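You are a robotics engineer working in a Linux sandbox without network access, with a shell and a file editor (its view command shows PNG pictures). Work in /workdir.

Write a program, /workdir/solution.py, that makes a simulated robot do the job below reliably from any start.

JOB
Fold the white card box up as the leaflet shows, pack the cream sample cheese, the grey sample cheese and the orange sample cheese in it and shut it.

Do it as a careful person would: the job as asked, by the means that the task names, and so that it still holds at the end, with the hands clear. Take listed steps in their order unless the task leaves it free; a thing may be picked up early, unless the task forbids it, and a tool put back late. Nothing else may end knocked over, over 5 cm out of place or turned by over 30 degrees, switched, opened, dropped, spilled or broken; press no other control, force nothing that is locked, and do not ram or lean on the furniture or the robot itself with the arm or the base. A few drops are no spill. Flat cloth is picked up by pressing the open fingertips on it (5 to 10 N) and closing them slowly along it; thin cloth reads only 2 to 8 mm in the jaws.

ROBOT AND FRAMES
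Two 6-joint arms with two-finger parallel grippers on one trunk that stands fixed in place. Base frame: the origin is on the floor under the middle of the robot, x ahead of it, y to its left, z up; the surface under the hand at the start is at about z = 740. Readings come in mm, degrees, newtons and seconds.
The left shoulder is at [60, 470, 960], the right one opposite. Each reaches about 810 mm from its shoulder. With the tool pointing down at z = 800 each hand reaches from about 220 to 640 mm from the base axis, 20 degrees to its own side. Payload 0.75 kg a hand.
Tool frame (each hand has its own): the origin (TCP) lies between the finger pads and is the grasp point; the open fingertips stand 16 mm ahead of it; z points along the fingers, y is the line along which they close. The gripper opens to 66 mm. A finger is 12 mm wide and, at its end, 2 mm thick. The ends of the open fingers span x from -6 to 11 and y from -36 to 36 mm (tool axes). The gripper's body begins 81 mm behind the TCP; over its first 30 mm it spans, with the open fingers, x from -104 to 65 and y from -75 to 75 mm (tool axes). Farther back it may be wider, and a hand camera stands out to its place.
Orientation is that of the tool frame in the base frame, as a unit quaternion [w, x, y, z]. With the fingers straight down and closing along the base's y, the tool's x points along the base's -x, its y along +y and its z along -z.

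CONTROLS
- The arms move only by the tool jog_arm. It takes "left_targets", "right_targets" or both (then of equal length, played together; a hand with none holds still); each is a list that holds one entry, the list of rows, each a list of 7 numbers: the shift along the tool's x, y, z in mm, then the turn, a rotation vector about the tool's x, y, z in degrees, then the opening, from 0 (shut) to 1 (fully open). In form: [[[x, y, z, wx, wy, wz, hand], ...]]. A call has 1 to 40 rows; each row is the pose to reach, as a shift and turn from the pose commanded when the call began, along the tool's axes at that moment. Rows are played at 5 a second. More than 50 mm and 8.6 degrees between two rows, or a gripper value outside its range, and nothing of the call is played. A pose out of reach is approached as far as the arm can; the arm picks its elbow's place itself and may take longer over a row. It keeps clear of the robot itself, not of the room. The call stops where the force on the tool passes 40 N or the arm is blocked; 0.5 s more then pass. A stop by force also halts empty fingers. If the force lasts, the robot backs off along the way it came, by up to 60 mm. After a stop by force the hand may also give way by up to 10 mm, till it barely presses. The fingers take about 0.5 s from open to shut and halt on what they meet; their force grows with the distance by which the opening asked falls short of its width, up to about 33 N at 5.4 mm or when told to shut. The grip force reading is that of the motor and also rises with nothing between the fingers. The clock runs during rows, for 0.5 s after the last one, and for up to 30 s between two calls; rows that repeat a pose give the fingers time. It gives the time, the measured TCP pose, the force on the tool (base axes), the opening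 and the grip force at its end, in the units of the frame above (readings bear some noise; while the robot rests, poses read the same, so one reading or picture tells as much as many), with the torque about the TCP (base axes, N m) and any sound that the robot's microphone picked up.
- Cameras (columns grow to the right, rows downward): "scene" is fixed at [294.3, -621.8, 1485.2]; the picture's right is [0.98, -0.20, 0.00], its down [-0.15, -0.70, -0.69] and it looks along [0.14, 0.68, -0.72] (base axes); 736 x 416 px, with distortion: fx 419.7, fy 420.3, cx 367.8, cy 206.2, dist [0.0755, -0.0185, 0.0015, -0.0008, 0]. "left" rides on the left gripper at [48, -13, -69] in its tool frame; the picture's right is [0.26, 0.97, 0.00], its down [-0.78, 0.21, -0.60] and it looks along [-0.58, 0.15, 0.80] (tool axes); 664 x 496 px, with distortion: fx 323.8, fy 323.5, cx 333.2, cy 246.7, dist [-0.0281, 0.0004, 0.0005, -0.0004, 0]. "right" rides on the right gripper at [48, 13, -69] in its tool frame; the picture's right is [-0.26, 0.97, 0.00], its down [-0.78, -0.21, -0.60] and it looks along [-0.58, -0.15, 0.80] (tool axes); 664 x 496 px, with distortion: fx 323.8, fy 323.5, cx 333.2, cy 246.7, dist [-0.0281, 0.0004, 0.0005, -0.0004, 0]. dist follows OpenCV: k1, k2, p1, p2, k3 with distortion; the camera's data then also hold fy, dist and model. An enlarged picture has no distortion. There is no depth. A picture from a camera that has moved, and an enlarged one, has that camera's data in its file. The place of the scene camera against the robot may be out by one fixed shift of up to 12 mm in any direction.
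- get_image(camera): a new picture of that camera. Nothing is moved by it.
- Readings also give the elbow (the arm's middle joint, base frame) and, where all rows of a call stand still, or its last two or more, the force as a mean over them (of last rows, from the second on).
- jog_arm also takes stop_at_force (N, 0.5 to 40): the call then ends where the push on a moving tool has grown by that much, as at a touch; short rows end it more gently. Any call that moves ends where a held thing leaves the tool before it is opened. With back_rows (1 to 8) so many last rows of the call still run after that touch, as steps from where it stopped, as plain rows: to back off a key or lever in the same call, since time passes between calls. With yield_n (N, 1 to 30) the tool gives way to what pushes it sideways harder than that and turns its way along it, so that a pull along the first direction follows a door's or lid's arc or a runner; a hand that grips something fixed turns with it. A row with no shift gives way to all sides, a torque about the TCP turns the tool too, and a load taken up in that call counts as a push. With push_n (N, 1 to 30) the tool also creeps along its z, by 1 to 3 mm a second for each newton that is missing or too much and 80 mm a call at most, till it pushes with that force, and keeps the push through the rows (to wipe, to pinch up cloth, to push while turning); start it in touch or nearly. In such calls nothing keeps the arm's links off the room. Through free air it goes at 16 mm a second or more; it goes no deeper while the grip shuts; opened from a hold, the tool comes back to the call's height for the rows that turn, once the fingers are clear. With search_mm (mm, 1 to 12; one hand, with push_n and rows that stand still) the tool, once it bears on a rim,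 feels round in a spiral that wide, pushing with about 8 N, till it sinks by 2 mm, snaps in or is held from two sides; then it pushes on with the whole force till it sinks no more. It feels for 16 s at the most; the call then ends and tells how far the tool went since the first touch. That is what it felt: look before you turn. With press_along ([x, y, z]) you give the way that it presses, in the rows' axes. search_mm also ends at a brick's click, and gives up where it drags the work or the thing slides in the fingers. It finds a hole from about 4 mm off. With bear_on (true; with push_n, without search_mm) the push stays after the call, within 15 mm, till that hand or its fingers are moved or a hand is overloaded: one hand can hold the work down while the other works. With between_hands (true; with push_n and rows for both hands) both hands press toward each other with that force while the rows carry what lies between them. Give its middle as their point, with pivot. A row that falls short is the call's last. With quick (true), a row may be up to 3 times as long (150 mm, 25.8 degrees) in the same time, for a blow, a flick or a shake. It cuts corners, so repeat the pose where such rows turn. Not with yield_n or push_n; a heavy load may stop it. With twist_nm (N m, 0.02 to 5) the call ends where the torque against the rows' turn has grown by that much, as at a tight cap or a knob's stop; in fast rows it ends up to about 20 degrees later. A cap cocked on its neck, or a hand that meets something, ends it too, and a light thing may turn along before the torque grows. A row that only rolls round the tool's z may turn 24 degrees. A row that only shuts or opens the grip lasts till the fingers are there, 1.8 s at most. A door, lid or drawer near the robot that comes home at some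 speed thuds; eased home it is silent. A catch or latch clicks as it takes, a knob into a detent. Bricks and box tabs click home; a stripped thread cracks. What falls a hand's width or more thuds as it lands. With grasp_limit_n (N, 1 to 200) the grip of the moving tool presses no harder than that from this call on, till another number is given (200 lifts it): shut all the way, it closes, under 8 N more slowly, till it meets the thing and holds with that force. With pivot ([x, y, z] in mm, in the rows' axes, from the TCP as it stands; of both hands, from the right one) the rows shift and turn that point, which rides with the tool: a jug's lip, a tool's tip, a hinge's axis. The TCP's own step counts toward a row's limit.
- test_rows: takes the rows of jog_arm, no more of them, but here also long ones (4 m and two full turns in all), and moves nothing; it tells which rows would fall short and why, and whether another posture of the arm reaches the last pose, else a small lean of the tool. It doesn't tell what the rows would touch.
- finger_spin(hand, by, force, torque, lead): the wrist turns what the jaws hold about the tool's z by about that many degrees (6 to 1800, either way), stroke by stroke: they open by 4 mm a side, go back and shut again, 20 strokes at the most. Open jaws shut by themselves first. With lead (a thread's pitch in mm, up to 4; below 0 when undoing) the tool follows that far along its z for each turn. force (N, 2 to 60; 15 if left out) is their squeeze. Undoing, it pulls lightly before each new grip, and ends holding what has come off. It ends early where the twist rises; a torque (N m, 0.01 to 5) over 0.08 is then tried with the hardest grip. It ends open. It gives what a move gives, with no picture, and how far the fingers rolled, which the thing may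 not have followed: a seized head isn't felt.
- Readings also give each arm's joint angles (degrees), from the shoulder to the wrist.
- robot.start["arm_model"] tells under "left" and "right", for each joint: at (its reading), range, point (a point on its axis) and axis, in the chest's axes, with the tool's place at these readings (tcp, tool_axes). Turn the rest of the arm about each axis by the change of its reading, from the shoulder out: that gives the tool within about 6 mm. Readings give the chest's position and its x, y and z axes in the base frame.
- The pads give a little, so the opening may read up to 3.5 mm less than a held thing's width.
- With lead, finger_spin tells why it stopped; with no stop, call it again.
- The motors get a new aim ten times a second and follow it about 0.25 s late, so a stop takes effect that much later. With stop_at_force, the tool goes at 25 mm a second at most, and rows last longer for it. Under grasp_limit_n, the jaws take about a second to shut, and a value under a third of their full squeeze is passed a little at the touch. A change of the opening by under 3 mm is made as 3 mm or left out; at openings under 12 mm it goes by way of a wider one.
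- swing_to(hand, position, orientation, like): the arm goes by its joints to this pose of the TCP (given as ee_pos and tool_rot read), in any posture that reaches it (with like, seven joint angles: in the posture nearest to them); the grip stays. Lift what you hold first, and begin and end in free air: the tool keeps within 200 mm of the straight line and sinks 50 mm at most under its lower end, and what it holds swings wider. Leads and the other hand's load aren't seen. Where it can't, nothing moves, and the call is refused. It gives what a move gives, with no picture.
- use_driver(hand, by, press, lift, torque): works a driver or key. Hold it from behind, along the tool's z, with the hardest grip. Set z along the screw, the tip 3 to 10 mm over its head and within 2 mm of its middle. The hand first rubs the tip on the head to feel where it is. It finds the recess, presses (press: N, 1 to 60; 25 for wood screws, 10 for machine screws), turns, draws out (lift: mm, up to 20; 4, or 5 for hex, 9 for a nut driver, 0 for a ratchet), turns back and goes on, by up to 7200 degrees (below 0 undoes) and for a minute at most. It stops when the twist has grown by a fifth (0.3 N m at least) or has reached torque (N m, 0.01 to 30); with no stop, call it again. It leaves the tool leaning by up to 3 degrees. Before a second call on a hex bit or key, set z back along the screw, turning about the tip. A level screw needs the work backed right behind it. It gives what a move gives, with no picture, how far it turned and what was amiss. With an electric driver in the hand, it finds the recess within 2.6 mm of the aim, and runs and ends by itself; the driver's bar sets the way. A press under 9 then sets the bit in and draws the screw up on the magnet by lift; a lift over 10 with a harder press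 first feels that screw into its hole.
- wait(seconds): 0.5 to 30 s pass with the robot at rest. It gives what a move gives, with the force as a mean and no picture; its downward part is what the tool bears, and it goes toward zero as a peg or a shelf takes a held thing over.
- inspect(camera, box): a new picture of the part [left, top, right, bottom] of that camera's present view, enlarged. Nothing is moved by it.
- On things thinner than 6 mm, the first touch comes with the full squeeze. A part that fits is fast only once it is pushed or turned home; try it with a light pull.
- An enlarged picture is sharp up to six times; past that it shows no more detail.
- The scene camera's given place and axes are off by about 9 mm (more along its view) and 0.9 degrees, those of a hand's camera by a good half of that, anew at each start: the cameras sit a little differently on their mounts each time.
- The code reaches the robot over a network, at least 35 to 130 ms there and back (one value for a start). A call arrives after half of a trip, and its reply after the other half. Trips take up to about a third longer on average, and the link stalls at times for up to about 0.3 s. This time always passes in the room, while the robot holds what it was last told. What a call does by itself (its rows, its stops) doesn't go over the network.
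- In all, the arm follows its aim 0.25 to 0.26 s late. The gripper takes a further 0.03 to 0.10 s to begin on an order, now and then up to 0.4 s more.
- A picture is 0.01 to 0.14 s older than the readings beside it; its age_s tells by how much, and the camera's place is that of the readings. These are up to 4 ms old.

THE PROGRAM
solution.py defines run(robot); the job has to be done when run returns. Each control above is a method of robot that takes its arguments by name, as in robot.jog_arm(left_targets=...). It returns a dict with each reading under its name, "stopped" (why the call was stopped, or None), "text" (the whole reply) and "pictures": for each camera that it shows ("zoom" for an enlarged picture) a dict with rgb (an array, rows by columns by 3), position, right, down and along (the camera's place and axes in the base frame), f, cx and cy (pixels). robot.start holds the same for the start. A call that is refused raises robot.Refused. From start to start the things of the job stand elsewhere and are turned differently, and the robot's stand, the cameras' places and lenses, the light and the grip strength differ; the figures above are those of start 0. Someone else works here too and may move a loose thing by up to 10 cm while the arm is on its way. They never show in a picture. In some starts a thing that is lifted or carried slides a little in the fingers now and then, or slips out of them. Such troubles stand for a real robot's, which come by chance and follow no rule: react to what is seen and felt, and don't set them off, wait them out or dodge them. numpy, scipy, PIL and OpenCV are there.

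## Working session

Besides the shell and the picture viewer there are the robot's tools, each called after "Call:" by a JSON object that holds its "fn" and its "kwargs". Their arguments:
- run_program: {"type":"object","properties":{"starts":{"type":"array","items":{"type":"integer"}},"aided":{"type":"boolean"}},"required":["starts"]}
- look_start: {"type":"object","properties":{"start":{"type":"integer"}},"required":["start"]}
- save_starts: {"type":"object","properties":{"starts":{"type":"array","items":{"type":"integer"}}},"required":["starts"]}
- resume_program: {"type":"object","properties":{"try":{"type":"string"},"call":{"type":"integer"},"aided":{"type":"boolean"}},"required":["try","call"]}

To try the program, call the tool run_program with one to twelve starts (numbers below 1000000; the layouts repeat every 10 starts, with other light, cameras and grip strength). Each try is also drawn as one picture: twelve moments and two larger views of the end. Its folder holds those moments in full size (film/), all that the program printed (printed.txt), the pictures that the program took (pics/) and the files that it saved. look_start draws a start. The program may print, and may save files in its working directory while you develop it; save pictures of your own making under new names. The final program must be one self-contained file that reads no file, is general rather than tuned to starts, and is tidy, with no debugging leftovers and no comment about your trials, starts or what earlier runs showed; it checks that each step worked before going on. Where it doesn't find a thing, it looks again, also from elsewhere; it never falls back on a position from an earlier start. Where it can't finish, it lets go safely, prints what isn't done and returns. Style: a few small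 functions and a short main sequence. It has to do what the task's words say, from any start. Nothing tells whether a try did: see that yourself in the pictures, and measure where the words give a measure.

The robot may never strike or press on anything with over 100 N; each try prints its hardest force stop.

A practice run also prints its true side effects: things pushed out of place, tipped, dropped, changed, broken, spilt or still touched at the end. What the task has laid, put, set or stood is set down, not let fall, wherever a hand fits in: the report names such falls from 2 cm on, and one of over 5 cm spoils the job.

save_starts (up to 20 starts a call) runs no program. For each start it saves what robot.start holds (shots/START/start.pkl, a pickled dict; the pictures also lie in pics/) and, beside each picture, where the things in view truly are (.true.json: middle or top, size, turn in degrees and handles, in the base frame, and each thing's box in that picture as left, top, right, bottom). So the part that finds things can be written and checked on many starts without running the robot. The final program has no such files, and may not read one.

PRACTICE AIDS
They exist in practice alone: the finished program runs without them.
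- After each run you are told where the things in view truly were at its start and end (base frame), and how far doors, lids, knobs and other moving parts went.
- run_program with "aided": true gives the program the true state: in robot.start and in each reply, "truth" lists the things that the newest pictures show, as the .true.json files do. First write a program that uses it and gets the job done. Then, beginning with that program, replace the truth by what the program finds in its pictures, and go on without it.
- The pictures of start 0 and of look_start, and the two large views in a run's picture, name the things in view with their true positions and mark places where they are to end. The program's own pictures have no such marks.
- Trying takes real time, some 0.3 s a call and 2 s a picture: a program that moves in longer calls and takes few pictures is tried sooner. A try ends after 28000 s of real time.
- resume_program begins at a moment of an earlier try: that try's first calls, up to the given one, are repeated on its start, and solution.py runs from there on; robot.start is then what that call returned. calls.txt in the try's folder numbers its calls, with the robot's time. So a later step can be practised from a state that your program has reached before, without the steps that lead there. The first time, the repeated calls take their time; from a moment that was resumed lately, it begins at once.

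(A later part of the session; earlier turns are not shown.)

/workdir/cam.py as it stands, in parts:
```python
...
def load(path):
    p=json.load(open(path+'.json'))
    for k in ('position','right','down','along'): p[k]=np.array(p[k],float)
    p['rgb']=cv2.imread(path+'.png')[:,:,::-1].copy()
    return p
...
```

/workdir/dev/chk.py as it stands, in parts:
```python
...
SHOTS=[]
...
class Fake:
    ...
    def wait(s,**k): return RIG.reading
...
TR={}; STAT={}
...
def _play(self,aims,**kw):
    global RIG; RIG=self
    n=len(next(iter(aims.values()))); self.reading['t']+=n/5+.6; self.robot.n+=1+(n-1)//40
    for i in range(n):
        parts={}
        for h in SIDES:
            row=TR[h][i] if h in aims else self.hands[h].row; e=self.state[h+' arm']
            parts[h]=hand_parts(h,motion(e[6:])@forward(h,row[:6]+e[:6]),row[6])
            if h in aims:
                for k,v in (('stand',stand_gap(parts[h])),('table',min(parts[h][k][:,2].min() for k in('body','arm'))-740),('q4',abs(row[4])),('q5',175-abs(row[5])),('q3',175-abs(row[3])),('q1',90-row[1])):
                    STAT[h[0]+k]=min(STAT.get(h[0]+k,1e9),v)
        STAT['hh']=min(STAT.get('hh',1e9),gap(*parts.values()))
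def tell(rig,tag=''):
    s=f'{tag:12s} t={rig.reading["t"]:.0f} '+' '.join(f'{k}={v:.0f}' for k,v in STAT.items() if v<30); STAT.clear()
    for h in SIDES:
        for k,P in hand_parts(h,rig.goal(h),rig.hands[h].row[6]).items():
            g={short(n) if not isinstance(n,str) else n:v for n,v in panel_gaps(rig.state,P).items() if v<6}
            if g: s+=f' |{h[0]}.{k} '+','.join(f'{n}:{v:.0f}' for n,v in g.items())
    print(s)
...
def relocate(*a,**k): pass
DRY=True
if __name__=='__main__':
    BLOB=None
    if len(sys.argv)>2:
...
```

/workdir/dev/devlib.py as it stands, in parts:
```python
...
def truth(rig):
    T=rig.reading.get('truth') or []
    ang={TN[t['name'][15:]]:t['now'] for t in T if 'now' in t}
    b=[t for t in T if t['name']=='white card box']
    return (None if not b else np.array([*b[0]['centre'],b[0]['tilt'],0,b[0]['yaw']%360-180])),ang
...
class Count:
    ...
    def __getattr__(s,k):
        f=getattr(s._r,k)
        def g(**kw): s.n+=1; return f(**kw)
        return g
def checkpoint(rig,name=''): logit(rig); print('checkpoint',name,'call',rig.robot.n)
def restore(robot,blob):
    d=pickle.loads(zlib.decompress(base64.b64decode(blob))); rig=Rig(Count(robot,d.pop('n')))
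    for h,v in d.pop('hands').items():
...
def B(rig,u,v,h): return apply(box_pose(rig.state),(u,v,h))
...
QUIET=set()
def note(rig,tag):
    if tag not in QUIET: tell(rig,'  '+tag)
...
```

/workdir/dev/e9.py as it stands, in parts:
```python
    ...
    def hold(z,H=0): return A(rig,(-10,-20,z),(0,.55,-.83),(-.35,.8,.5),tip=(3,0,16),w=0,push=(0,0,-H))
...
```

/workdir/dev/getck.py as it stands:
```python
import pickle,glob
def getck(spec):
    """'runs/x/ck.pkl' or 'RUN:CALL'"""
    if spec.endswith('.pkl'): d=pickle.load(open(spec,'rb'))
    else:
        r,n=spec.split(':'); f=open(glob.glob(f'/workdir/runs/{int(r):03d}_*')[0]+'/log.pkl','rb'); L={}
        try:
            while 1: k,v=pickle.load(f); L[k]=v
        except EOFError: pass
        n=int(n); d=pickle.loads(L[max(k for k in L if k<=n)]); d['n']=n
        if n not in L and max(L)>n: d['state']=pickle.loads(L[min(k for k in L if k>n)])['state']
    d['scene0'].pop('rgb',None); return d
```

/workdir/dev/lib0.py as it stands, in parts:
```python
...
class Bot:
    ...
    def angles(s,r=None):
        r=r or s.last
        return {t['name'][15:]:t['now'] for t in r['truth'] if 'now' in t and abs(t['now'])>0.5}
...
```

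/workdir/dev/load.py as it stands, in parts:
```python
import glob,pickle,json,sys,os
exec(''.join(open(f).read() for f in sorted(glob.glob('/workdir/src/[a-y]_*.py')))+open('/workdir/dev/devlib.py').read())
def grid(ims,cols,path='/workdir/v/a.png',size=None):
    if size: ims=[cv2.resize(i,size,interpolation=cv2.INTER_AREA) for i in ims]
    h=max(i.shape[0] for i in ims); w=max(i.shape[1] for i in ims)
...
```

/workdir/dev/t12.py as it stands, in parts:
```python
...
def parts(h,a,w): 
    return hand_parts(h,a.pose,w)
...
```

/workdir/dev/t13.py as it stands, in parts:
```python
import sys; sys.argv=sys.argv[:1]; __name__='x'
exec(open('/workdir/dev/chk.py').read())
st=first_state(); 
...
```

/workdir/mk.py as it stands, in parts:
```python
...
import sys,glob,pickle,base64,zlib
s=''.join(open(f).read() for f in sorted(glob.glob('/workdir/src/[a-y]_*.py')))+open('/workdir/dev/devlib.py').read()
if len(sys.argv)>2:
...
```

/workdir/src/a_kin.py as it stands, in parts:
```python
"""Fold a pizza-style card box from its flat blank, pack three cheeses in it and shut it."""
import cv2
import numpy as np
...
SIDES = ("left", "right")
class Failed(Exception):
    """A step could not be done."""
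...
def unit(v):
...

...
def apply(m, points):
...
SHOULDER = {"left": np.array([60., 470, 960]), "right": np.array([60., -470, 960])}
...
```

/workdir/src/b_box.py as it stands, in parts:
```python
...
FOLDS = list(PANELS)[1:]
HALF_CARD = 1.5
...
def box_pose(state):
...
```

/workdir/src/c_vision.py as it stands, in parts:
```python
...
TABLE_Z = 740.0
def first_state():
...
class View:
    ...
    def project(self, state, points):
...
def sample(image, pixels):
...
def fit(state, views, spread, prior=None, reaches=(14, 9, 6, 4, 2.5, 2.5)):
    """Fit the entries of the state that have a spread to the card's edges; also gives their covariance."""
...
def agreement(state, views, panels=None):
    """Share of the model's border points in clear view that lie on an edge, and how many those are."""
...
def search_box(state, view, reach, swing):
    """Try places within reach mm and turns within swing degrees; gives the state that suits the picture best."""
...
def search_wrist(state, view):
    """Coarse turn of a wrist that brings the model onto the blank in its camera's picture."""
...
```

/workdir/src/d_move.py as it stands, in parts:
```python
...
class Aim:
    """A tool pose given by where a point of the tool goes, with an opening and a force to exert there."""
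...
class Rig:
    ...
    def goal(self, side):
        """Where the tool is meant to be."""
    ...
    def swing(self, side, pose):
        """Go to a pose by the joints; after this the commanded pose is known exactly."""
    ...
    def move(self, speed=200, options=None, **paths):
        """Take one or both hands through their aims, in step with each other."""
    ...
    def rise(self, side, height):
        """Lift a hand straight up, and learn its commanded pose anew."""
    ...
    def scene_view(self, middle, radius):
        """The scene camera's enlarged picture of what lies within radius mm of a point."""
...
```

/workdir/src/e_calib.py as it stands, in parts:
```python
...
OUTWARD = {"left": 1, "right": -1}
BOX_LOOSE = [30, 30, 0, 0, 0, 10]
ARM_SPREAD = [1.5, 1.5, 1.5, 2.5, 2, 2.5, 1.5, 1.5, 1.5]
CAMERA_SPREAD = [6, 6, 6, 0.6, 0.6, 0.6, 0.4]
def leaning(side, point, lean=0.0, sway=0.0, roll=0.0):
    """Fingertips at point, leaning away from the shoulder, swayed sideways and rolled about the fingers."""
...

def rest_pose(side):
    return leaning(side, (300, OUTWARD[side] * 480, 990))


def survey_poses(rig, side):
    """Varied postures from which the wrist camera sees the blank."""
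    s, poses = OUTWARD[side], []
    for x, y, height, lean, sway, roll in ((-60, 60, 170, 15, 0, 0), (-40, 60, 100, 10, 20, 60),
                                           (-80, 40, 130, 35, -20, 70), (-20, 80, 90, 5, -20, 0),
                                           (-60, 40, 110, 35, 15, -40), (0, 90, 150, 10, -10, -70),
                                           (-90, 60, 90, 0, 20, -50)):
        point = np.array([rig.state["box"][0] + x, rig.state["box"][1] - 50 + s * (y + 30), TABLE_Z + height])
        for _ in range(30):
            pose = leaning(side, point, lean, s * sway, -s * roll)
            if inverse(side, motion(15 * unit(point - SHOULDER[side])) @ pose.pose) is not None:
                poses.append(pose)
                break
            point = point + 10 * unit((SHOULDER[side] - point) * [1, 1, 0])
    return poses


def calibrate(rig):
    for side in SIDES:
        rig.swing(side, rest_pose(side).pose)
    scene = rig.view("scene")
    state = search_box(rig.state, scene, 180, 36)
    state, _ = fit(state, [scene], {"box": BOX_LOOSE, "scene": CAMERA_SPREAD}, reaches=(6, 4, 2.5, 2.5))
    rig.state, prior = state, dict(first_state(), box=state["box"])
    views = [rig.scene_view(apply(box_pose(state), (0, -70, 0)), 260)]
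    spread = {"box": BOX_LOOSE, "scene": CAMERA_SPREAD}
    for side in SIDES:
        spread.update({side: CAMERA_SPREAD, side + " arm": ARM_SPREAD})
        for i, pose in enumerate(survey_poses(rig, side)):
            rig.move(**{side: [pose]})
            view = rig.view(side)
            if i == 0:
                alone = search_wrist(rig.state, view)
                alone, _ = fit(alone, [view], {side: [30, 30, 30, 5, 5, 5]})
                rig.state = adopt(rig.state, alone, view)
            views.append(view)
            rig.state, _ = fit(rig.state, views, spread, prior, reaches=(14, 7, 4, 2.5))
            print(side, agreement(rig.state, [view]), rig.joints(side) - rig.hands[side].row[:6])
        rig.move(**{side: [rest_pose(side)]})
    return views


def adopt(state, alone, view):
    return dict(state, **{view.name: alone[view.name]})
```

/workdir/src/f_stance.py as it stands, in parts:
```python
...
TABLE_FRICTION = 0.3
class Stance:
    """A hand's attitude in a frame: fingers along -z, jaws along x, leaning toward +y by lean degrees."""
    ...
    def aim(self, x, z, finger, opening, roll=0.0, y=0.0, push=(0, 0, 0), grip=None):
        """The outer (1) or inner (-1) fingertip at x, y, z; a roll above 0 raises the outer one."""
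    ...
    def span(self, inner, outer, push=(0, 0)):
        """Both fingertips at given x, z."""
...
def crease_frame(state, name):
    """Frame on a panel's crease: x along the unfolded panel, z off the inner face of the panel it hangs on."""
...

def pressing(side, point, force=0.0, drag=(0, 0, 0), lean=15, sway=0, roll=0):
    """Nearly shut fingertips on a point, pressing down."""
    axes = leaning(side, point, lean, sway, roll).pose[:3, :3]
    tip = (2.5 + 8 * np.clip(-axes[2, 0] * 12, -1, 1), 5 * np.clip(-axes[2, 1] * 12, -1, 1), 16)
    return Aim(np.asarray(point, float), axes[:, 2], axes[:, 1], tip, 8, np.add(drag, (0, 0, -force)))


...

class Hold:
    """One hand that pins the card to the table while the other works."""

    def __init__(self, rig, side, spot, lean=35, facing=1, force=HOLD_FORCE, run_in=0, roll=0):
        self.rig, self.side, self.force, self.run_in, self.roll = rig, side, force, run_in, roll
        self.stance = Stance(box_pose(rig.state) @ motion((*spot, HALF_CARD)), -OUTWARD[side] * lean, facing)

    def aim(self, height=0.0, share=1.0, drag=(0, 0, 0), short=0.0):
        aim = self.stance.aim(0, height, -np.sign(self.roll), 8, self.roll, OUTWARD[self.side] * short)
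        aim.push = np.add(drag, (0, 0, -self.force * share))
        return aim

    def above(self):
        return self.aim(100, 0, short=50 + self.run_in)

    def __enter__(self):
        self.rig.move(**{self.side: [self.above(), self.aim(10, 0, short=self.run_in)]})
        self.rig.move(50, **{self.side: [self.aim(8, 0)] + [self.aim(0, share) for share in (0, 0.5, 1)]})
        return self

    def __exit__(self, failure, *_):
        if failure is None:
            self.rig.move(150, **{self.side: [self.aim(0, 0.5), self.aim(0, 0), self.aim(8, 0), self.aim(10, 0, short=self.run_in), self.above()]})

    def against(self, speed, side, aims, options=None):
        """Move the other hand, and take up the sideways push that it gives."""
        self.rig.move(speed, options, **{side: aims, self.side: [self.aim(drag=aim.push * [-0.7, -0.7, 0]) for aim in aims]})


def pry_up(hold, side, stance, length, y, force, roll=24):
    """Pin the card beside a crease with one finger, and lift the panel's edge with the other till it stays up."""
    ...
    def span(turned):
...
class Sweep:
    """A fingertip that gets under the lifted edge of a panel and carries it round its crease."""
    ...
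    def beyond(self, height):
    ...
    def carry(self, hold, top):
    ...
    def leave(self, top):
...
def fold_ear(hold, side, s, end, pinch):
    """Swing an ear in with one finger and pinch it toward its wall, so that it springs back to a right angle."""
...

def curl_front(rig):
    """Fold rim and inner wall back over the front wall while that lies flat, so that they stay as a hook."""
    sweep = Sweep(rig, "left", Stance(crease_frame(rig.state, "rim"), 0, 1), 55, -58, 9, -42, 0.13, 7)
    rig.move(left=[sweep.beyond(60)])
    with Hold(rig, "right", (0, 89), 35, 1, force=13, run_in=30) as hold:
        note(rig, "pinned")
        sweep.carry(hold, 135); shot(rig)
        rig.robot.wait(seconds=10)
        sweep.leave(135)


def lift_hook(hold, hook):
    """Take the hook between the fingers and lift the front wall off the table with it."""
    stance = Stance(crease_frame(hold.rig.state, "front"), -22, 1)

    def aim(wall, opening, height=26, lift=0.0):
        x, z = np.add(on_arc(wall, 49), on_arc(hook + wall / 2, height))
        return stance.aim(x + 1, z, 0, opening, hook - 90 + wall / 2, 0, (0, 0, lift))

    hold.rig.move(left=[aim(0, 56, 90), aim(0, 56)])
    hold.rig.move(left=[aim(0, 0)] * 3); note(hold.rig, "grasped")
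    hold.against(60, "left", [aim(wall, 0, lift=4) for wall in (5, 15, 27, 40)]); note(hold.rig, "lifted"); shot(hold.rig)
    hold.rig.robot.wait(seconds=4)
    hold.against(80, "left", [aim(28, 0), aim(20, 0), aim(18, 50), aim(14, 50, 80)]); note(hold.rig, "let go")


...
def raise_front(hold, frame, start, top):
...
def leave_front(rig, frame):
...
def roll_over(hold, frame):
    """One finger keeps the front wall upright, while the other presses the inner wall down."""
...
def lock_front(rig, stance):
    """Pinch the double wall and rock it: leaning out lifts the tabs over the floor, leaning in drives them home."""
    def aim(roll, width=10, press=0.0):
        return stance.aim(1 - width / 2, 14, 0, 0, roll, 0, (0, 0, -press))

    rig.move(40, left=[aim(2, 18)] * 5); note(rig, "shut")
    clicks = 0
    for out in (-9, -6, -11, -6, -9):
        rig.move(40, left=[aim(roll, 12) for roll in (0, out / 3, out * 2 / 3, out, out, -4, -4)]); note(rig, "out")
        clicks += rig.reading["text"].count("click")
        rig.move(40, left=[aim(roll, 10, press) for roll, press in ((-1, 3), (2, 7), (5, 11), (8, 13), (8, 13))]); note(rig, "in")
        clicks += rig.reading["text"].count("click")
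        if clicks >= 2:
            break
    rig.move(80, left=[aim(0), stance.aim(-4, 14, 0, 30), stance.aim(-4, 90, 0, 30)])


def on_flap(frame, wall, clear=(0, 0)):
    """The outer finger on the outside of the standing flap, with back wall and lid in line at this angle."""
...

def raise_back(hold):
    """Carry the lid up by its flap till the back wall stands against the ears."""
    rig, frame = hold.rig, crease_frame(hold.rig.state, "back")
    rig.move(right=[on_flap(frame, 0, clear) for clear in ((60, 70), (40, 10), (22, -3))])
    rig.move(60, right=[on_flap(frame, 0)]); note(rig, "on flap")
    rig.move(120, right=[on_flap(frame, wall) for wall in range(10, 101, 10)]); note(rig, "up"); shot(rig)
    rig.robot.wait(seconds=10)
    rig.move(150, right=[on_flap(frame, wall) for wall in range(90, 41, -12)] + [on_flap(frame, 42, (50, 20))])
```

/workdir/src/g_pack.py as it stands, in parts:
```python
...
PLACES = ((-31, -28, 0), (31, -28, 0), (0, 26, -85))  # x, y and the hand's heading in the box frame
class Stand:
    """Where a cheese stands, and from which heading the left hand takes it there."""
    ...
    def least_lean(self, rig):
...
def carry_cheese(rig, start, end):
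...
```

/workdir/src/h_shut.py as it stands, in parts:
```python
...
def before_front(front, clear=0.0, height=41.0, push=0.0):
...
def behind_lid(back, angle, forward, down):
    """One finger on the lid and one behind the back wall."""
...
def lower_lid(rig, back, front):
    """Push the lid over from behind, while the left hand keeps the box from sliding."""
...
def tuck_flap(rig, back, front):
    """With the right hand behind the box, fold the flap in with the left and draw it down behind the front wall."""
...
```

View /workdir/v/a.png

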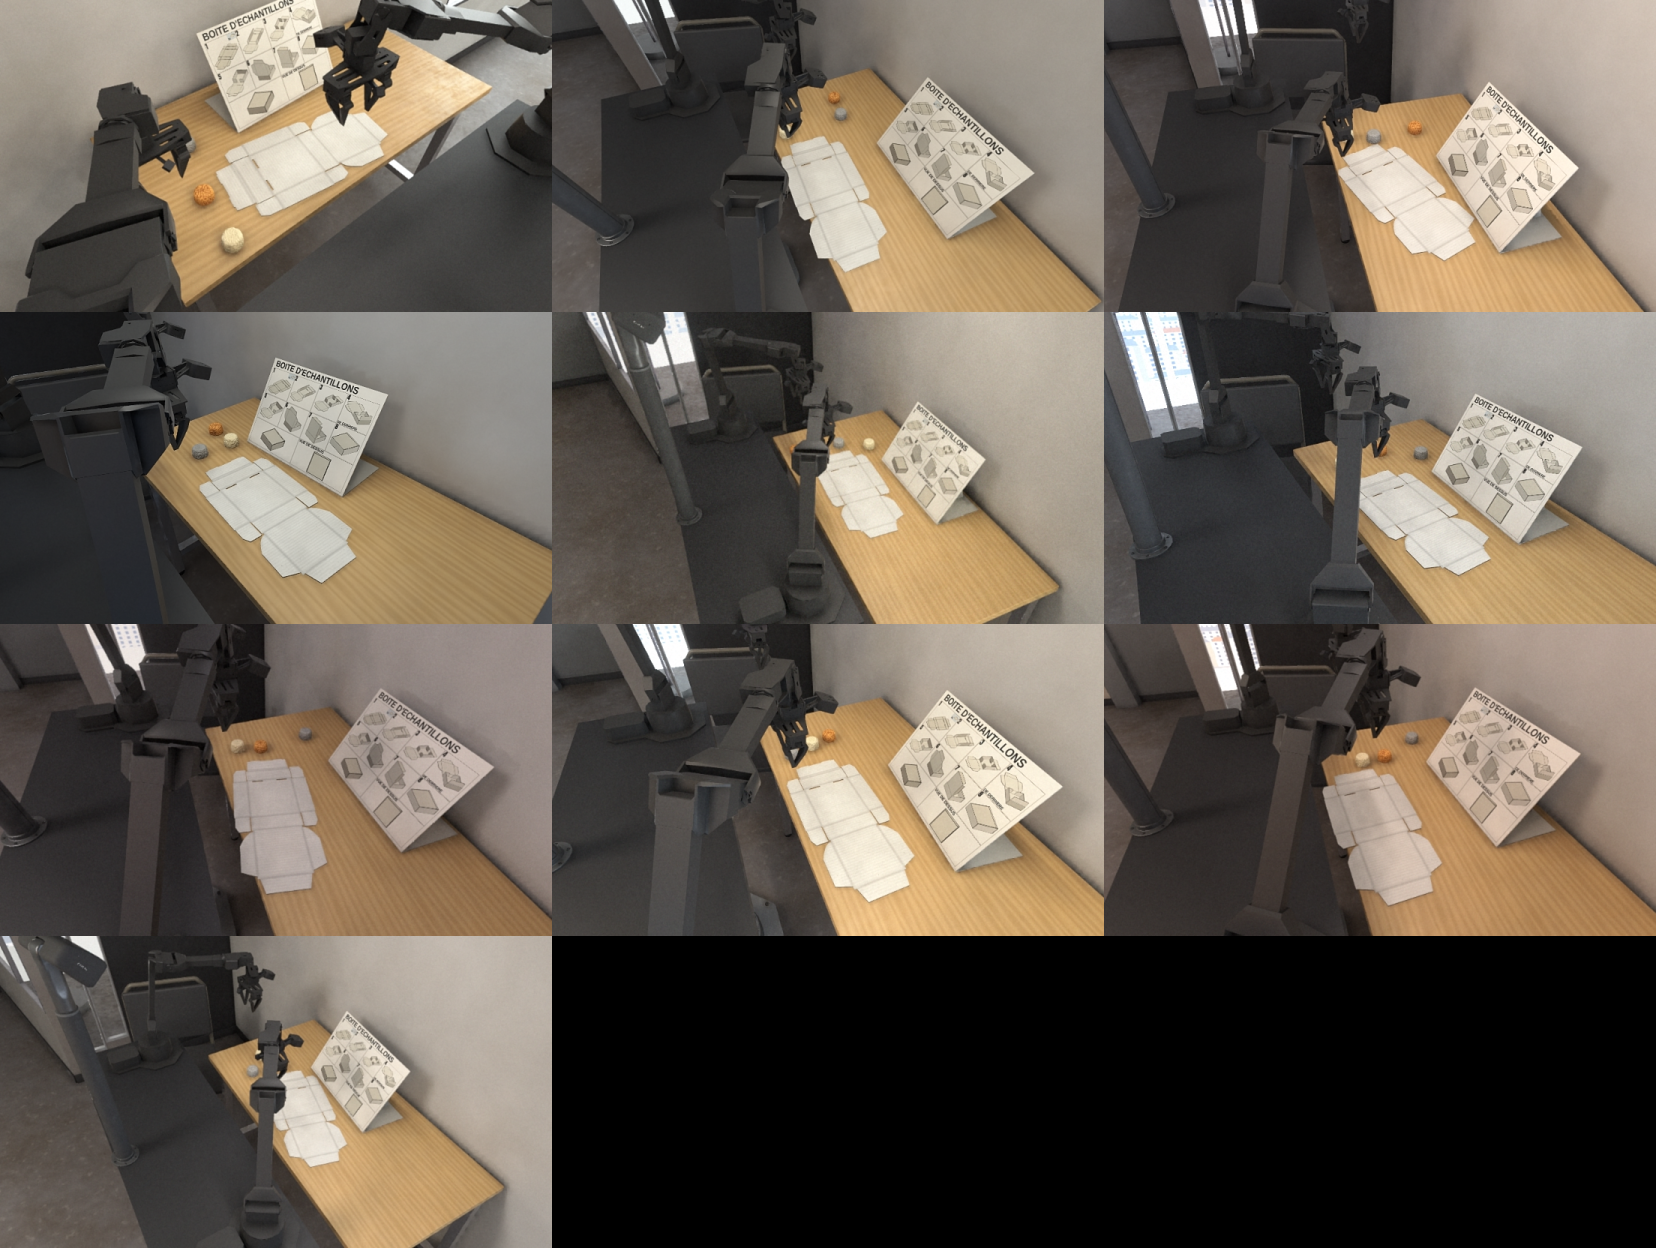

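```bash
cd /workdir; grep -h slide_box dev/e1[5-9].py dev/e2[01].py; mkdir -p old; cp -r src old/src_ctx6; 
python3 - <<'E'
s=open('src/f_stance.py').read()
i=s.index('def pressing('); j=s.index('class Hold:')
s=s[:i]+'''def pressing(side, point, force=0.0, drag=(0, 0, 0)):
    """Nearly shut fingertips on a point, pressing down; the hand leans as far as its reach needs."""
    reach = np.linalg.norm((point - SHOULDER[side])[:2])
    axes = leaning(side, point, np.interp(reach, (590, 690), (15, 45))).pose[:3, :3]
    return Aim(point, axes[:, 2], axes[:, 1], (10.5, 0, 16), 8, np.add(drag, (0, 0, -force)))


def slide_box(rig, goal, spots, force=10.0):
    """Press both hands on the card and slide it over the table to goal (x, y, yaw), sideways first."""
    start = rig.state["box"]
    change = np.r_[goal[:2], start[2:5], goal[2]] - start

    def at(side, part, height=0.0):
        box = start + change * [part ** 2, part * (2 - part), 0, 0, 0, part ** 2]
        return apply(box_pose({"box": box}), (*spots[side], HALF_CARD + height))

    def dragging(side, part):
        return pressing(side, at(side, part), force, TABLE_FRICTION * force * unit(at(side, part) - at(side, part - 0.2)))

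    rig.move(**{side: [pressing(side, at(side, 0, h)) for h in (90, 15)] for side in SIDES})
    rig.move(50, **{side: [pressing(side, at(side, 0), f) for f in (0, force / 2, force)] for side in SIDES})
    rig.move(70, **{side: [dragging(side, part) for part in np.linspace(0, 1, 7)] for side in SIDES})
    rig.move(70, **{side: [pressing(side, at(side, 1, h), f)
                           for h, f in ((0, force), (0, force / 2), (0, 0), (15, 0), (90, 0))] for side in SIDES})
    rig.state["box"] = start + change


'''+s[j:]
i=s.index('def curl_front(rig)'); j=s.index('def lift_hook(')
s=s[:i]+s[j:]
s=s[:s.index('def raise_back(hold)')].rstrip()+'\n'
s=s.replace('''        self.rig.move(**{self.side: [self.above(), self.aim(10, 0, short=self.run_in)]})
''','''        self.rig.move(**{self.side: [self.above(), self.aim(10, 0, short=self.run_in)]})
''')
s=s.replace('''    rig.move(80, left=[aim(0), stance.aim(-4, 14, 0, 30), stance.aim(-4, 90, 0, 30)])
''','''    rig.move(80, left=[aim(0), stance.aim(-4, 14, 0, 30), stance.aim(-4, 70, 0, 30), stance.aim(-4, 70, 0, 4)])
    rig.move(40, left=[stance.aim(-4, z, 0, 4, 0, 0, (0, 0, -press))
                       for z, press in ((70, 0), (70, 0), (58, 0), (51, 7), (51, 14), (51, 14), (51, 5), (70, 0))]); note(rig, "pressed")
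''')
open('src/f_stance.py','w').write(s)
E
git init -q . 2>/dev/null; printf 'runs\nshots\npics\nv\nstart0\nold\n' > .gitignore
mv src/g_pack.py src/h_pack.py; mv src/h_shut.py src/i_shut.py
cat > src/g_fold.py <<'E'


# ---------------------------------------------------------------- the folding steps

def fold(rig, name):
    return rig.state["folds"][FOLDS.index(name)]


def bend_panel(hold, name, length, y, s, top, dwell, stiffness):
    """Lift a panel at the far (1) or near (-1) side, or the flap (0), with the right hand and hold it overbent."""
    rig, facing = hold.rig, s or -1
    pry_lean, force, lean = {1: (4, 18, 30), -1: (0, 12, -8), 0: (0, 12, 0)}[s]
    if fold(rig, name) < 9:
        pry_up(hold, "right", Stance(crease_frame(rig.state, name), pry_lean, facing), length, y, force)
        look(rig, {name: 18})
    sweep = Sweep(rig, "right", Stance(crease_frame(rig.state, name), lean, facing), length, y, 12, stiffness=stiffness)
    sweep.carry(hold, top)
    rig.robot.wait(seconds=dwell)
    sweep.leave(top)


def raise_side(rig, s):
    with Hold(rig, "left", (0, 45), 35, -1) as hold:
        bend_panel(hold, ("side", s), 49.5, -50 * s, s, 148 + 2 * s, 30, 0.24)


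def turn_back_ear(rig, s):
    with Hold(rig, "left", (0, 45), 35, -1) as hold:
        fold_ear(hold, "right", s, -1, 7)


def turn_front_ear(rig, s):
    with Hold(rig, "right", (0, -25), 20) as hold:
        fold_ear(hold, "left", s, 1, 22)


def curl_front(rig):
    """Fold rim and inner wall back over the front wall while that lies flat, so that they stay as a hook."""
    if fold(rig, "rim") + fold(rig, "inner") < 7:
        with Hold(rig, "right", (0, -25), 20) as hold:
            pry_up(hold, "left", Stance(crease_frame(rig.state, "rim"), -24), 54.1, -12, 10, roll=34)
        look(rig, {"rim": 10, "inner": 8})
    sweep = Sweep(rig, "left", Stance(crease_frame(rig.state, "rim")), 55, -58, 9, -42, 0.13, 7)
    rig.move(left=[sweep.beyond(60)])
    with Hold(rig, "right", (0, 89), 35, force=13, run_in=30) as hold:
        sweep.carry(hold, 135)
        rig.robot.wait(seconds=10)
        sweep.leave(135)


def lift_front(rig):
    """Bring the front wall up against the ears, and leave it standing off the table."""
    with Hold(rig, "right", (0, -15), 25) as hold:
        if fold(rig, "front") < 10:
            lift_hook(hold, fold(rig, "rim") + fold(rig, "inner"))
            look(rig, {"front": 12})
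        frame = crease_frame(rig.state, "front")
        raise_front(hold, frame, 8, 91)
        rig.robot.wait(seconds=10)
        leave_front(rig, frame)


def close_front(rig):
    """Roll the inner wall over the ears and click its tabs home."""
    with Hold(rig, "right", (0, -108), 20) as hold:
        frame = crease_frame(rig.state, "front")
        raise_front(hold, frame, 40, 87)
        roll_over(hold, frame)
        lock_front(rig, Stance(frame, -14))


def bend_wing(rig, s):
    with Hold(rig, "left", (0, -155), 30, -1, roll=20) as hold:
        bend_panel(hold, ("wing", s), 42, -245 * s, s, 160, 4, 0.2)


def bend_flap(rig):
    with Hold(rig, "left", (0, -150), 34, -1, roll=20) as hold:
        bend_panel(hold, "flap", 41.7, 0, 0, 96, 2, 0.13)


def raise_back(rig):
    """Carry the lid up by its flap till the back wall stands against the ears."""
    with Hold(rig, "left", (0, 15), 24, -1):
        frame = crease_frame(rig.state, "back")
        rig.move(right=[on_flap(frame, 0, clear) for clear in ((60, 70), (40, 10), (22, -3))])
        rig.move(60, right=[on_flap(frame, 0)])
        rig.move(120, right=[on_flap(frame, wall) for wall in range(10, 101, 10)]); note(rig, "up")
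        rig.robot.wait(seconds=15)
        rig.move(150, right=[on_flap(frame, wall) for wall in range(90, 41, -12)]); note(rig, "down")
        rig.move(150, right=[on_flap(frame, 42, (10, 60))])
E
cat >> src/i_shut.py <<'E'


def shut_lid(rig):
    back, front = Stance(crease_frame(rig.state, "back"), 0, -1), Stance(crease_frame(rig.state, "front"))
    lower_lid(rig, back, front)
    tuck_flap(rig, back, front)
    rig.robot.wait(seconds=10)
    rig.move(60, right=[behind_lid(back, 179, 0, 3), back.span((-48, 62), (8, 46)), back.span((-30, 130), (26, 114))],
             left=[before_front(front, clear, height) for clear, height in ((35, 60), (40, 80), (50, 140))])
E
python3 - <<'E'
s=open('/workdir/src/e_calib.py').read()
s=s[:s.index('def rest_pose')]+'''def rest_pose(side):
    """Out of the scene camera's way."""
    return leaning(side, (235, OUTWARD[side] * 615, 990))


def watch_pose(side, point):
    """Above and short of a point on the table, which the hand's camera then has in full view."""
    toward = unit((SHOULDER[side] - point) * (1, 1, 0))
    return leaning(side, np.r_[(point + 185 * toward)[:2], TABLE_Z + 200], -5)


'''+s[s.index('def survey_poses'):s.index('def calibrate')]+'''def calibrate(rig):
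    """Find the flat blank, and fit the errors of cameras and arms to its outline."""
    for side in SIDES:
        rig.swing(side, rest_pose(side).pose)
    scene, spread = rig.view("scene"), {"box": BOX_LOOSE, "scene": CAMERA_SPREAD}
    rig.state, _ = fit(search_box(first_state(), scene, 180, 36), [scene], spread, reaches=(6, 4, 2.5, 2.5))
    prior, middle = dict(first_state(), box=rig.state["box"]), apply(box_pose(rig.state), (0, -70, 0))
    views = [rig.scene_view(middle, 260)]
    for side in SIDES:
        spread.update({side: CAMERA_SPREAD, side + " arm": ARM_SPREAD})
        for i, pose in enumerate(survey_poses(rig, side)):
            rig.move(**{side: [pose]})
            views.append(rig.view(side))
            if i == 0:
                rig.state, _ = fit(search_wrist(rig.state, views[-1]), views[-1:], {side: [30, 30, 30, 5, 5, 5]})
            rig.state, _ = fit(rig.state, views, spread, prior, reaches=(14, 7, 4, 2.5))
        rig.move(**{side: [rest_pose(side)]})
    views.append(rig.scene_view(middle, 260))
    calnote(rig, views + [scene], prior)
    if min(agreement(rig.state, [view])[0] for view in views) < 0.5:
        raise Failed("the blank was not found, or was moved meanwhile")
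    return views + [scene]


def table_edge(state, views):
    """The x at which the wooden table begins, next to the robot."""
    xs, ys = np.arange(200, 400, 3.0), np.arange(-300, 101, 10.0)
    points = np.dstack([*np.meshgrid(xs, ys), np.full((len(ys), len(xs)), TABLE_Z)])
    wood = np.zeros(points.shape[:2], bool)
    for view in views:
        pixels = view.project(state, points)
        wood |= (sample(view.wood, pixels) > 0.4) & (sample(view.clear, pixels) > 0.5)
    return xs[np.argmax(wood.mean(0) > 0.15)]
'''
open('/workdir/src/e_calib.py','w').write(s)
E
cat > src/e_look.py <<'E'


# ---------------------------------------------------------------- keeping track of the box

def with_folds(state, angles):
    return dict(state, folds=np.array([angles.get(name, now) for name, now in zip(FOLDS, state["folds"])], float))


def look(rig, expected=None):
    """Update the box's place and folds from all three cameras."""
    rig.state = with_folds(rig.state, expected or {})
    views = [rig.scene_view(apply(box_pose(rig.state), (0, -60, 20)), 280), rig.view("left"), rig.view("right")]
    looknote(rig, views, expected or {})


def stand_back(rig):
    """Take both hands up to where their cameras see the box."""
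    rig.move(**{side: [watch_pose(side, apply(box_pose(rig.state), (0, y, 0)))]
                for side, y in (("left", 0), ("right", -70))})
E
cat > src/y_main.py <<'E'


# ---------------------------------------------------------------- the job

TRAY_PLACE = (-75, {"left": (0, 50), "right": (0, -200)})
LID_PLACE = (35, {"left": (0, 25), "right": (0, -170)})
WORK_YAW = 4.0

# What to do, where, and for each panel its least, usual and largest angle afterwards.
FOLDING = (
    *((partial(raise_side, s=s), TRAY_PLACE, {("side", s): (80, 88, 100)}) for s in (1, -1)),
    *((partial(turn_back_ear, s=s), TRAY_PLACE, {("back ear", s): (78, 90, 110)}) for s in (-1, 1)),
    *((partial(turn_front_ear, s=s), TRAY_PLACE, {("front ear", s): (70, 82, 105)}) for s in (-1, 1)),
    (curl_front, TRAY_PLACE, {"rim": (35, 60, 95), "inner": (0, 15, 60)}),
    (lift_front, TRAY_PLACE, {"front": (30, 48, 95)}),
    (close_front, TRAY_PLACE, {"front": (84, 90, 96), "rim": (75, 90, 105), "inner": (75, 89, 105)}),
    *((partial(bend_wing, s=s), LID_PLACE, {("wing", s): (85, 92, 110)}) for s in (1, -1)),
    (bend_flap, LID_PLACE, {"flap": (35, 55, 85)}),
    (raise_back, LID_PLACE, {"back": (22, 40, 95)}),
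)


def place_box(rig, y, spots):
    """Slide the box to where both hands can work on it, unless it is there."""
    for _ in range(4):
        if np.all(abs(rig.state["box"][[0, 1, 5]] - (rig.work_x, y, WORK_YAW - 2)) < (13, 14, 6.5)):
            return
        slide_box(rig, (rig.work_x, y, WORK_YAW), spots)
        stand_back(rig)
        look(rig); note(rig, "slid")
    raise Failed("the box could not be slid into reach")


def clear_hands(rig):
    for side in SIDES:
        rig.rise(side, 120)


def fold_step(rig, action, place, angles):
    for _ in range(3):
        try:
            place_box(rig, *place)
            action(rig)
        except Failed as why:
            print("trying again:", why)
            clear_hands(rig)
        stand_back(rig)
        look(rig, {name: usual for name, (_, usual, _) in angles.items()}); note(rig, "== " + str(list(angles)))
        if all(least <= fold(rig, name) <= largest for name, (least, _, largest) in angles.items()):
            return
    raise Failed(f"these panels are not folded: {list(angles)}")
E
sed -i 's/^import cv2$/from functools import partial\n\nimport cv2/' src/a_kin.py
cat >> dev/devlib.py <<'E'
def vdump(views): return [(v.name,{k:(cv2.imencode('.png',x)[1] if k=='rgb' else x) for k,x in v.lens.items()},v.q) for v in views]
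def fulltruth(rig):
    b,a=truth(rig); rig.__dict__.setdefault('tf',{}).update(a)
    if b is not None: rig.tb=b
    rig.__dict__.setdefault('tc',{}).update({t['name'].split()[0]:t['centre'] for t in rig.reading.get('truth') or [] if 'cheese' in t['name']})
def calnote(rig,views,prior):
    rig.reading=rig.robot.wait(seconds=.5); fulltruth(rig); rig.off=rig.state['box'][[0,1,5]]-rig.tb[[0,1,5]] if 'tb' in rig.__dict__ else 0
    print('cal off',rig.off,'agree',np.array([agreement(rig.state,[v])[0] for v in views]).round(2),'edge',table_edge(rig.state,views))
    pickle.dump((vdump(views),rig.state,prior,rig.__dict__.get('tb'),rig.tc),open(f'cal_{rig.robot.n}.pkl','wb'))
def looknote(rig,views,expected):
    fulltruth(rig)
    pickle.dump((vdump(views),rig.state,expected,rig.tb[[0,1,5]]+rig.off,dict(rig.tf),rig.tc),open(f'look_{rig.robot.n:03d}.pkl','wb'))
    rig.state=with_folds(rig.state,rig.tf); rig.state['box']=rig.state['box'].copy(); rig.state['box'][[0,1,5]]=rig.tb[[0,1,5]]+rig.off
E
python3 - <<'E'
s=open('/workdir/dev/devlib.py').read()
s=s.replace('''        def g(**kw): s.n+=1; return f(**kw)
''','''        def g(**kw):
            s.n+=1; r=f(**kw)
            if r.get('truth') is not None: SEEN.update({t['name']:t for t in r['truth']})
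            return r
''').replace("    T=rig.reading.get('truth') or []\n","    T=list(SEEN.values()) or rig.reading.get('truth') or []\n").replace("LAST={}\n","LAST={}; SEEN={}\n").replace("for t in rig.reading.get('truth') or [] if 'cheese'","for t in SEEN.values() if 'cheese'")
open('/workdir/dev/devlib.py','w').write(s)
s=open('/workdir/dev/chk.py').read()
s=s.replace("DRY=True\n","DRY=True\ndef look(rig,expected=None): rig.state=with_folds(rig.state,expected or {})\n")
s=s.replace("        STAT['hh']=","""        for h in aims:
            P=np.vstack(list(parts[h].values())); P=P[P[:,2]<785]
            if len(P): STAT['-ymax']=min(STAT.get('-ymax',1e9),-P[:,1].max() if P[:,1].max()>130 else 99); STAT['-xmax']=min(STAT.get('-xmax',1e9),-P[:,0].max() if P[:,0].max()>540 else 99)
        STAT['hh']=""")
open('/workdir/dev/chk.py','w').write(s)
E
cat > dev/f1.py <<'E'
def main(rig):
    if DRY: rig.work_x=400; note(rig,'start')
    else:
        QUIET.update(('top','swung','pinched','nudged','grasped','lifted','let go','under','raised','shut','out','over','gripped','down','open','ready','l','r'))
        rig.work_x=max(400,table_edge(*(lambda v:(rig.state,v))(calibrate(rig)))+80)
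    for step in FOLDING: fold_step(rig,*step)
    place_box(rig,*LID_PLACE)
    for c,pl in zip(('cream','grey','orange'),PLACES):
        p=np.array([420,250,740.]) if DRY else np.r_[rig.tc[c][:2]+rig.off[:2],740]
        if not DRY:
            rig.move(left=[watch_pose('left',p)]); look(rig); p=np.r_[rig.tc[c][:2]+rig.off[:2],740]
            rig.move(left=[Stand(p).aim(Stand(p).least_lean(rig),45,66)]); look(rig); p=np.r_[rig.tc[c][:2]+rig.off[:2],740]
        carry_cheese(rig,Stand(p),Stand(B(rig,*pl[:2],1.5),rig.state['box'][5]+pl[2])); stand_back(rig); look(rig); tell(rig,'== packed')
    shut_lid(rig); stand_back(rig); look(rig,{'lid':92,'back':89,'flap':87}); tell(rig,'== shut')
E
dev/ck dev/f1.py 23:40 | cut -c1-150
```

```text
    slide_box(rig,(400,-75,0),{'left':(0,110),'right':(0,-130)}); tell(rig,'slid'); truebox(rig)
  slid       t=84 rq4=20
rolled       t=101 -xmax=-557  
  top        t=110 rq5=29 -xmax=-577  
  == [('side', 1)] t=120 
  top        t=145 rstand=22 rq4=24 rq5=22  
  == [('side', -1)] t=155 rq5=24
  == [('back ear', -1)] t=182 
  swung      t=197 -xmax=-560   
  == [('back ear', 1)] t=208 
  swung      t=223 lstand=13 lq4=21   
  pinched    t=224 lq4=22   
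  nudged     t=225 lq4=22   
  == [('front ear', -1)] t=234 lq4=23
  == [('front ear', 1)] t=256 
rolled       t=272 hh=26 -ymax=-137 lq1=24  
  top        t=288 lq1=23 -ymax=-218 hh=19   |r.body be+:4,be-:4
  == ['rim', 'inner'] t=298 
  grasped    t=309 lq4=26    
  under      t=318 ltable=22 lq4=23 -ymax=-181   
  raised     t=321 ltable=28 -ymax=-158 hh=26   
  == ['front'] t=331 -ymax=-141
  under      t=342 -ymax=-152   
  160 -3.0   t=352   |l.body inner:3  
  shut       t=353   |l.body inner:-0  
  out        t=355   |l.body inner:-1  
  in         t=357 lq1=27  |l.body inner:2  
  out        t=359   |l.body inner:-1  
  in         t=361 lq1=27  |l.body inner:2  
  out        t=363   |l.body inner:-1  
  in         t=365 lq1=27  |l.body inner:2  
  out        t=367   |l.body inner:-1  
  in         t=368 lq1=27  |l.body inner:2  
  out        t=371   |l.body inner:-1  
  in         t=372 lq1=27  |l.body inner:2  
  == ['front', 'rim', 'inner'] t=384 
  slid       t=395 rq4=22
rolled       t=413 lq5=21 lq1=27 -xmax=-562 rq4=25  
  top        t=422 lq5=21 lq1=27 rq4=24 -xmax=-578  
  == [('wing', 1)] t=431 lq5=21 lq1=27
rolled       t=449 lq5=21 lq1=27 hh=18  
  top        t=457 lq5=21 lq1=27 rq4=17 hh=18  
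  == [('wing', -1)] t=467 rq4=24 hh=28 lq5=21 lq1=27
rolled       t=482 ltable=26 lq4=23 lq5=27 lq1=30 hh=27   |l.body s-:4,be-:5
  top        t=489 ltable=26 lq4=23 lq5=27 lq1=30 hh=23   |l.body s-:4,be-:5
  == ['flap'] t=499 ltable=26 lq4=23 lq5=27 lq1=30
  == ['back'] t=526 
  gripped    t=531 -ymax=-301
  over       t=534 -ymax=-260
== packed    t=542 
  gripped    t=546 -ymax=-301
  over       t=550 -ymax=-260
  down       t=552 lq1=27
  open       t=553 lq1=27 
== packed    t=557 lq1=29
  gripped    t=562 -ymax=-301
  over       t=565 -ymax=-260
== packed    t=571 
  ready      t=575 rtable=20 -ymax=-265
  over       t=580 -ymax=-260   |r.body lid:-1
r            t=580    |r.body lid:-1
  over       t=582 -ymax=-251 
  seated     t=583 -ymax=-251  |r.body lid:4
r            t=583   |r.body lid:4
l            t=583   |r.body lid:4
  before     t=585 -ymax=-292 |r.body lid:4
r            t=585  |r.body lid:4
  tucked     t=587 ltable=25 -ymax=-263  |r.body lid:4
r            t=587   |r.body lid:4
l            t=587   |r.body lid:4
  drawn      t=589 -ymax=-249 
== shut      t=597 
```

```bash
cd /workdir; python3 - <<'E'
s=open('src/g_fold.py').read()
s=s.replace('Hold(rig, "left", (0, -150), 34, -1, roll=20)','Hold(rig, "left", (0, -155), 30, -1, roll=20)')
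open('src/g_fold.py','w').write(s)
s=open('dev/chk.py').read()
s=s.replace("            if len(P): STAT['-ymax']","            LOW.append(P)\n            if len(P): STAT['-ymax']").replace("TR={};","LOW=[]; TR={};")
open('dev/chk.py','w').write(s)
E
cat > dev/t14.py <<'E'
def main(rig):
    import json
    rig.work_x=400; rig.state['box'][[0,1,5]]=400,-75,2
    C=[]
    for k in range(10):
        T=[t for c in ('scene','left','right') for kk in (k,k+10) for t in (lambda T:T if isinstance(T,list) else T['things'])(json.load(open(f'shots/{kk}/pics/000_{c}.true.json')))]
        D={t['name']:t for t in T}; print(k,[(n[:4],[int(v) for v in t['centre'][:2]]) for n,t in D.items() if 'cheese' in n or n=='leaflet'],D['leaflet'].get('yaw'),D['leaflet'].get('size'))
        C+=[t['centre'][:2] for n,t in D.items() if 'cheese' in n]
    global tell; t0=tell; tell=lambda *a:None
    im=np.full((700,700,3),255,np.uint8); px=lambda P:np.c_[P[:,0]-100,400-P[:,1]].astype(int)
    for i,step in enumerate(FOLDING):
        LOW.clear(); fold_step(rig,*step); P=np.vstack(LOW)
        for h,c in ((785,(200,200,200)),(778,(120,120,120))):
            for p in np.unique(px(P[P[:,2]<h]),axis=0): cv2.circle(im,p.tolist(),2,c if i<9 else (c[0],c[1],255),-1)
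    for c in px(np.array(C)): cv2.circle(im,c.tolist(),26,(255,0,0),1)
    for v in range(100,800,100): cv2.putText(im,str(v),(v-100,12),0,.4,0); cv2.putText(im,str(500-v),(0,v-100),0,.4,0)
    cv2.imwrite('v/a.png',im); SHOTS.clear()
E
python3 dev/chk.py dev/t14.py 23:40
```

```text
Traceback (most recent call last):
  File "/workdir/dev/chk.py", line 95, in <module>
    try: run(Fake())
         ~~~^^^^^^^^
  File "<string>", line 1184, in run
  File "<string>", line 7, in main
KeyError: 'leaflet'
```

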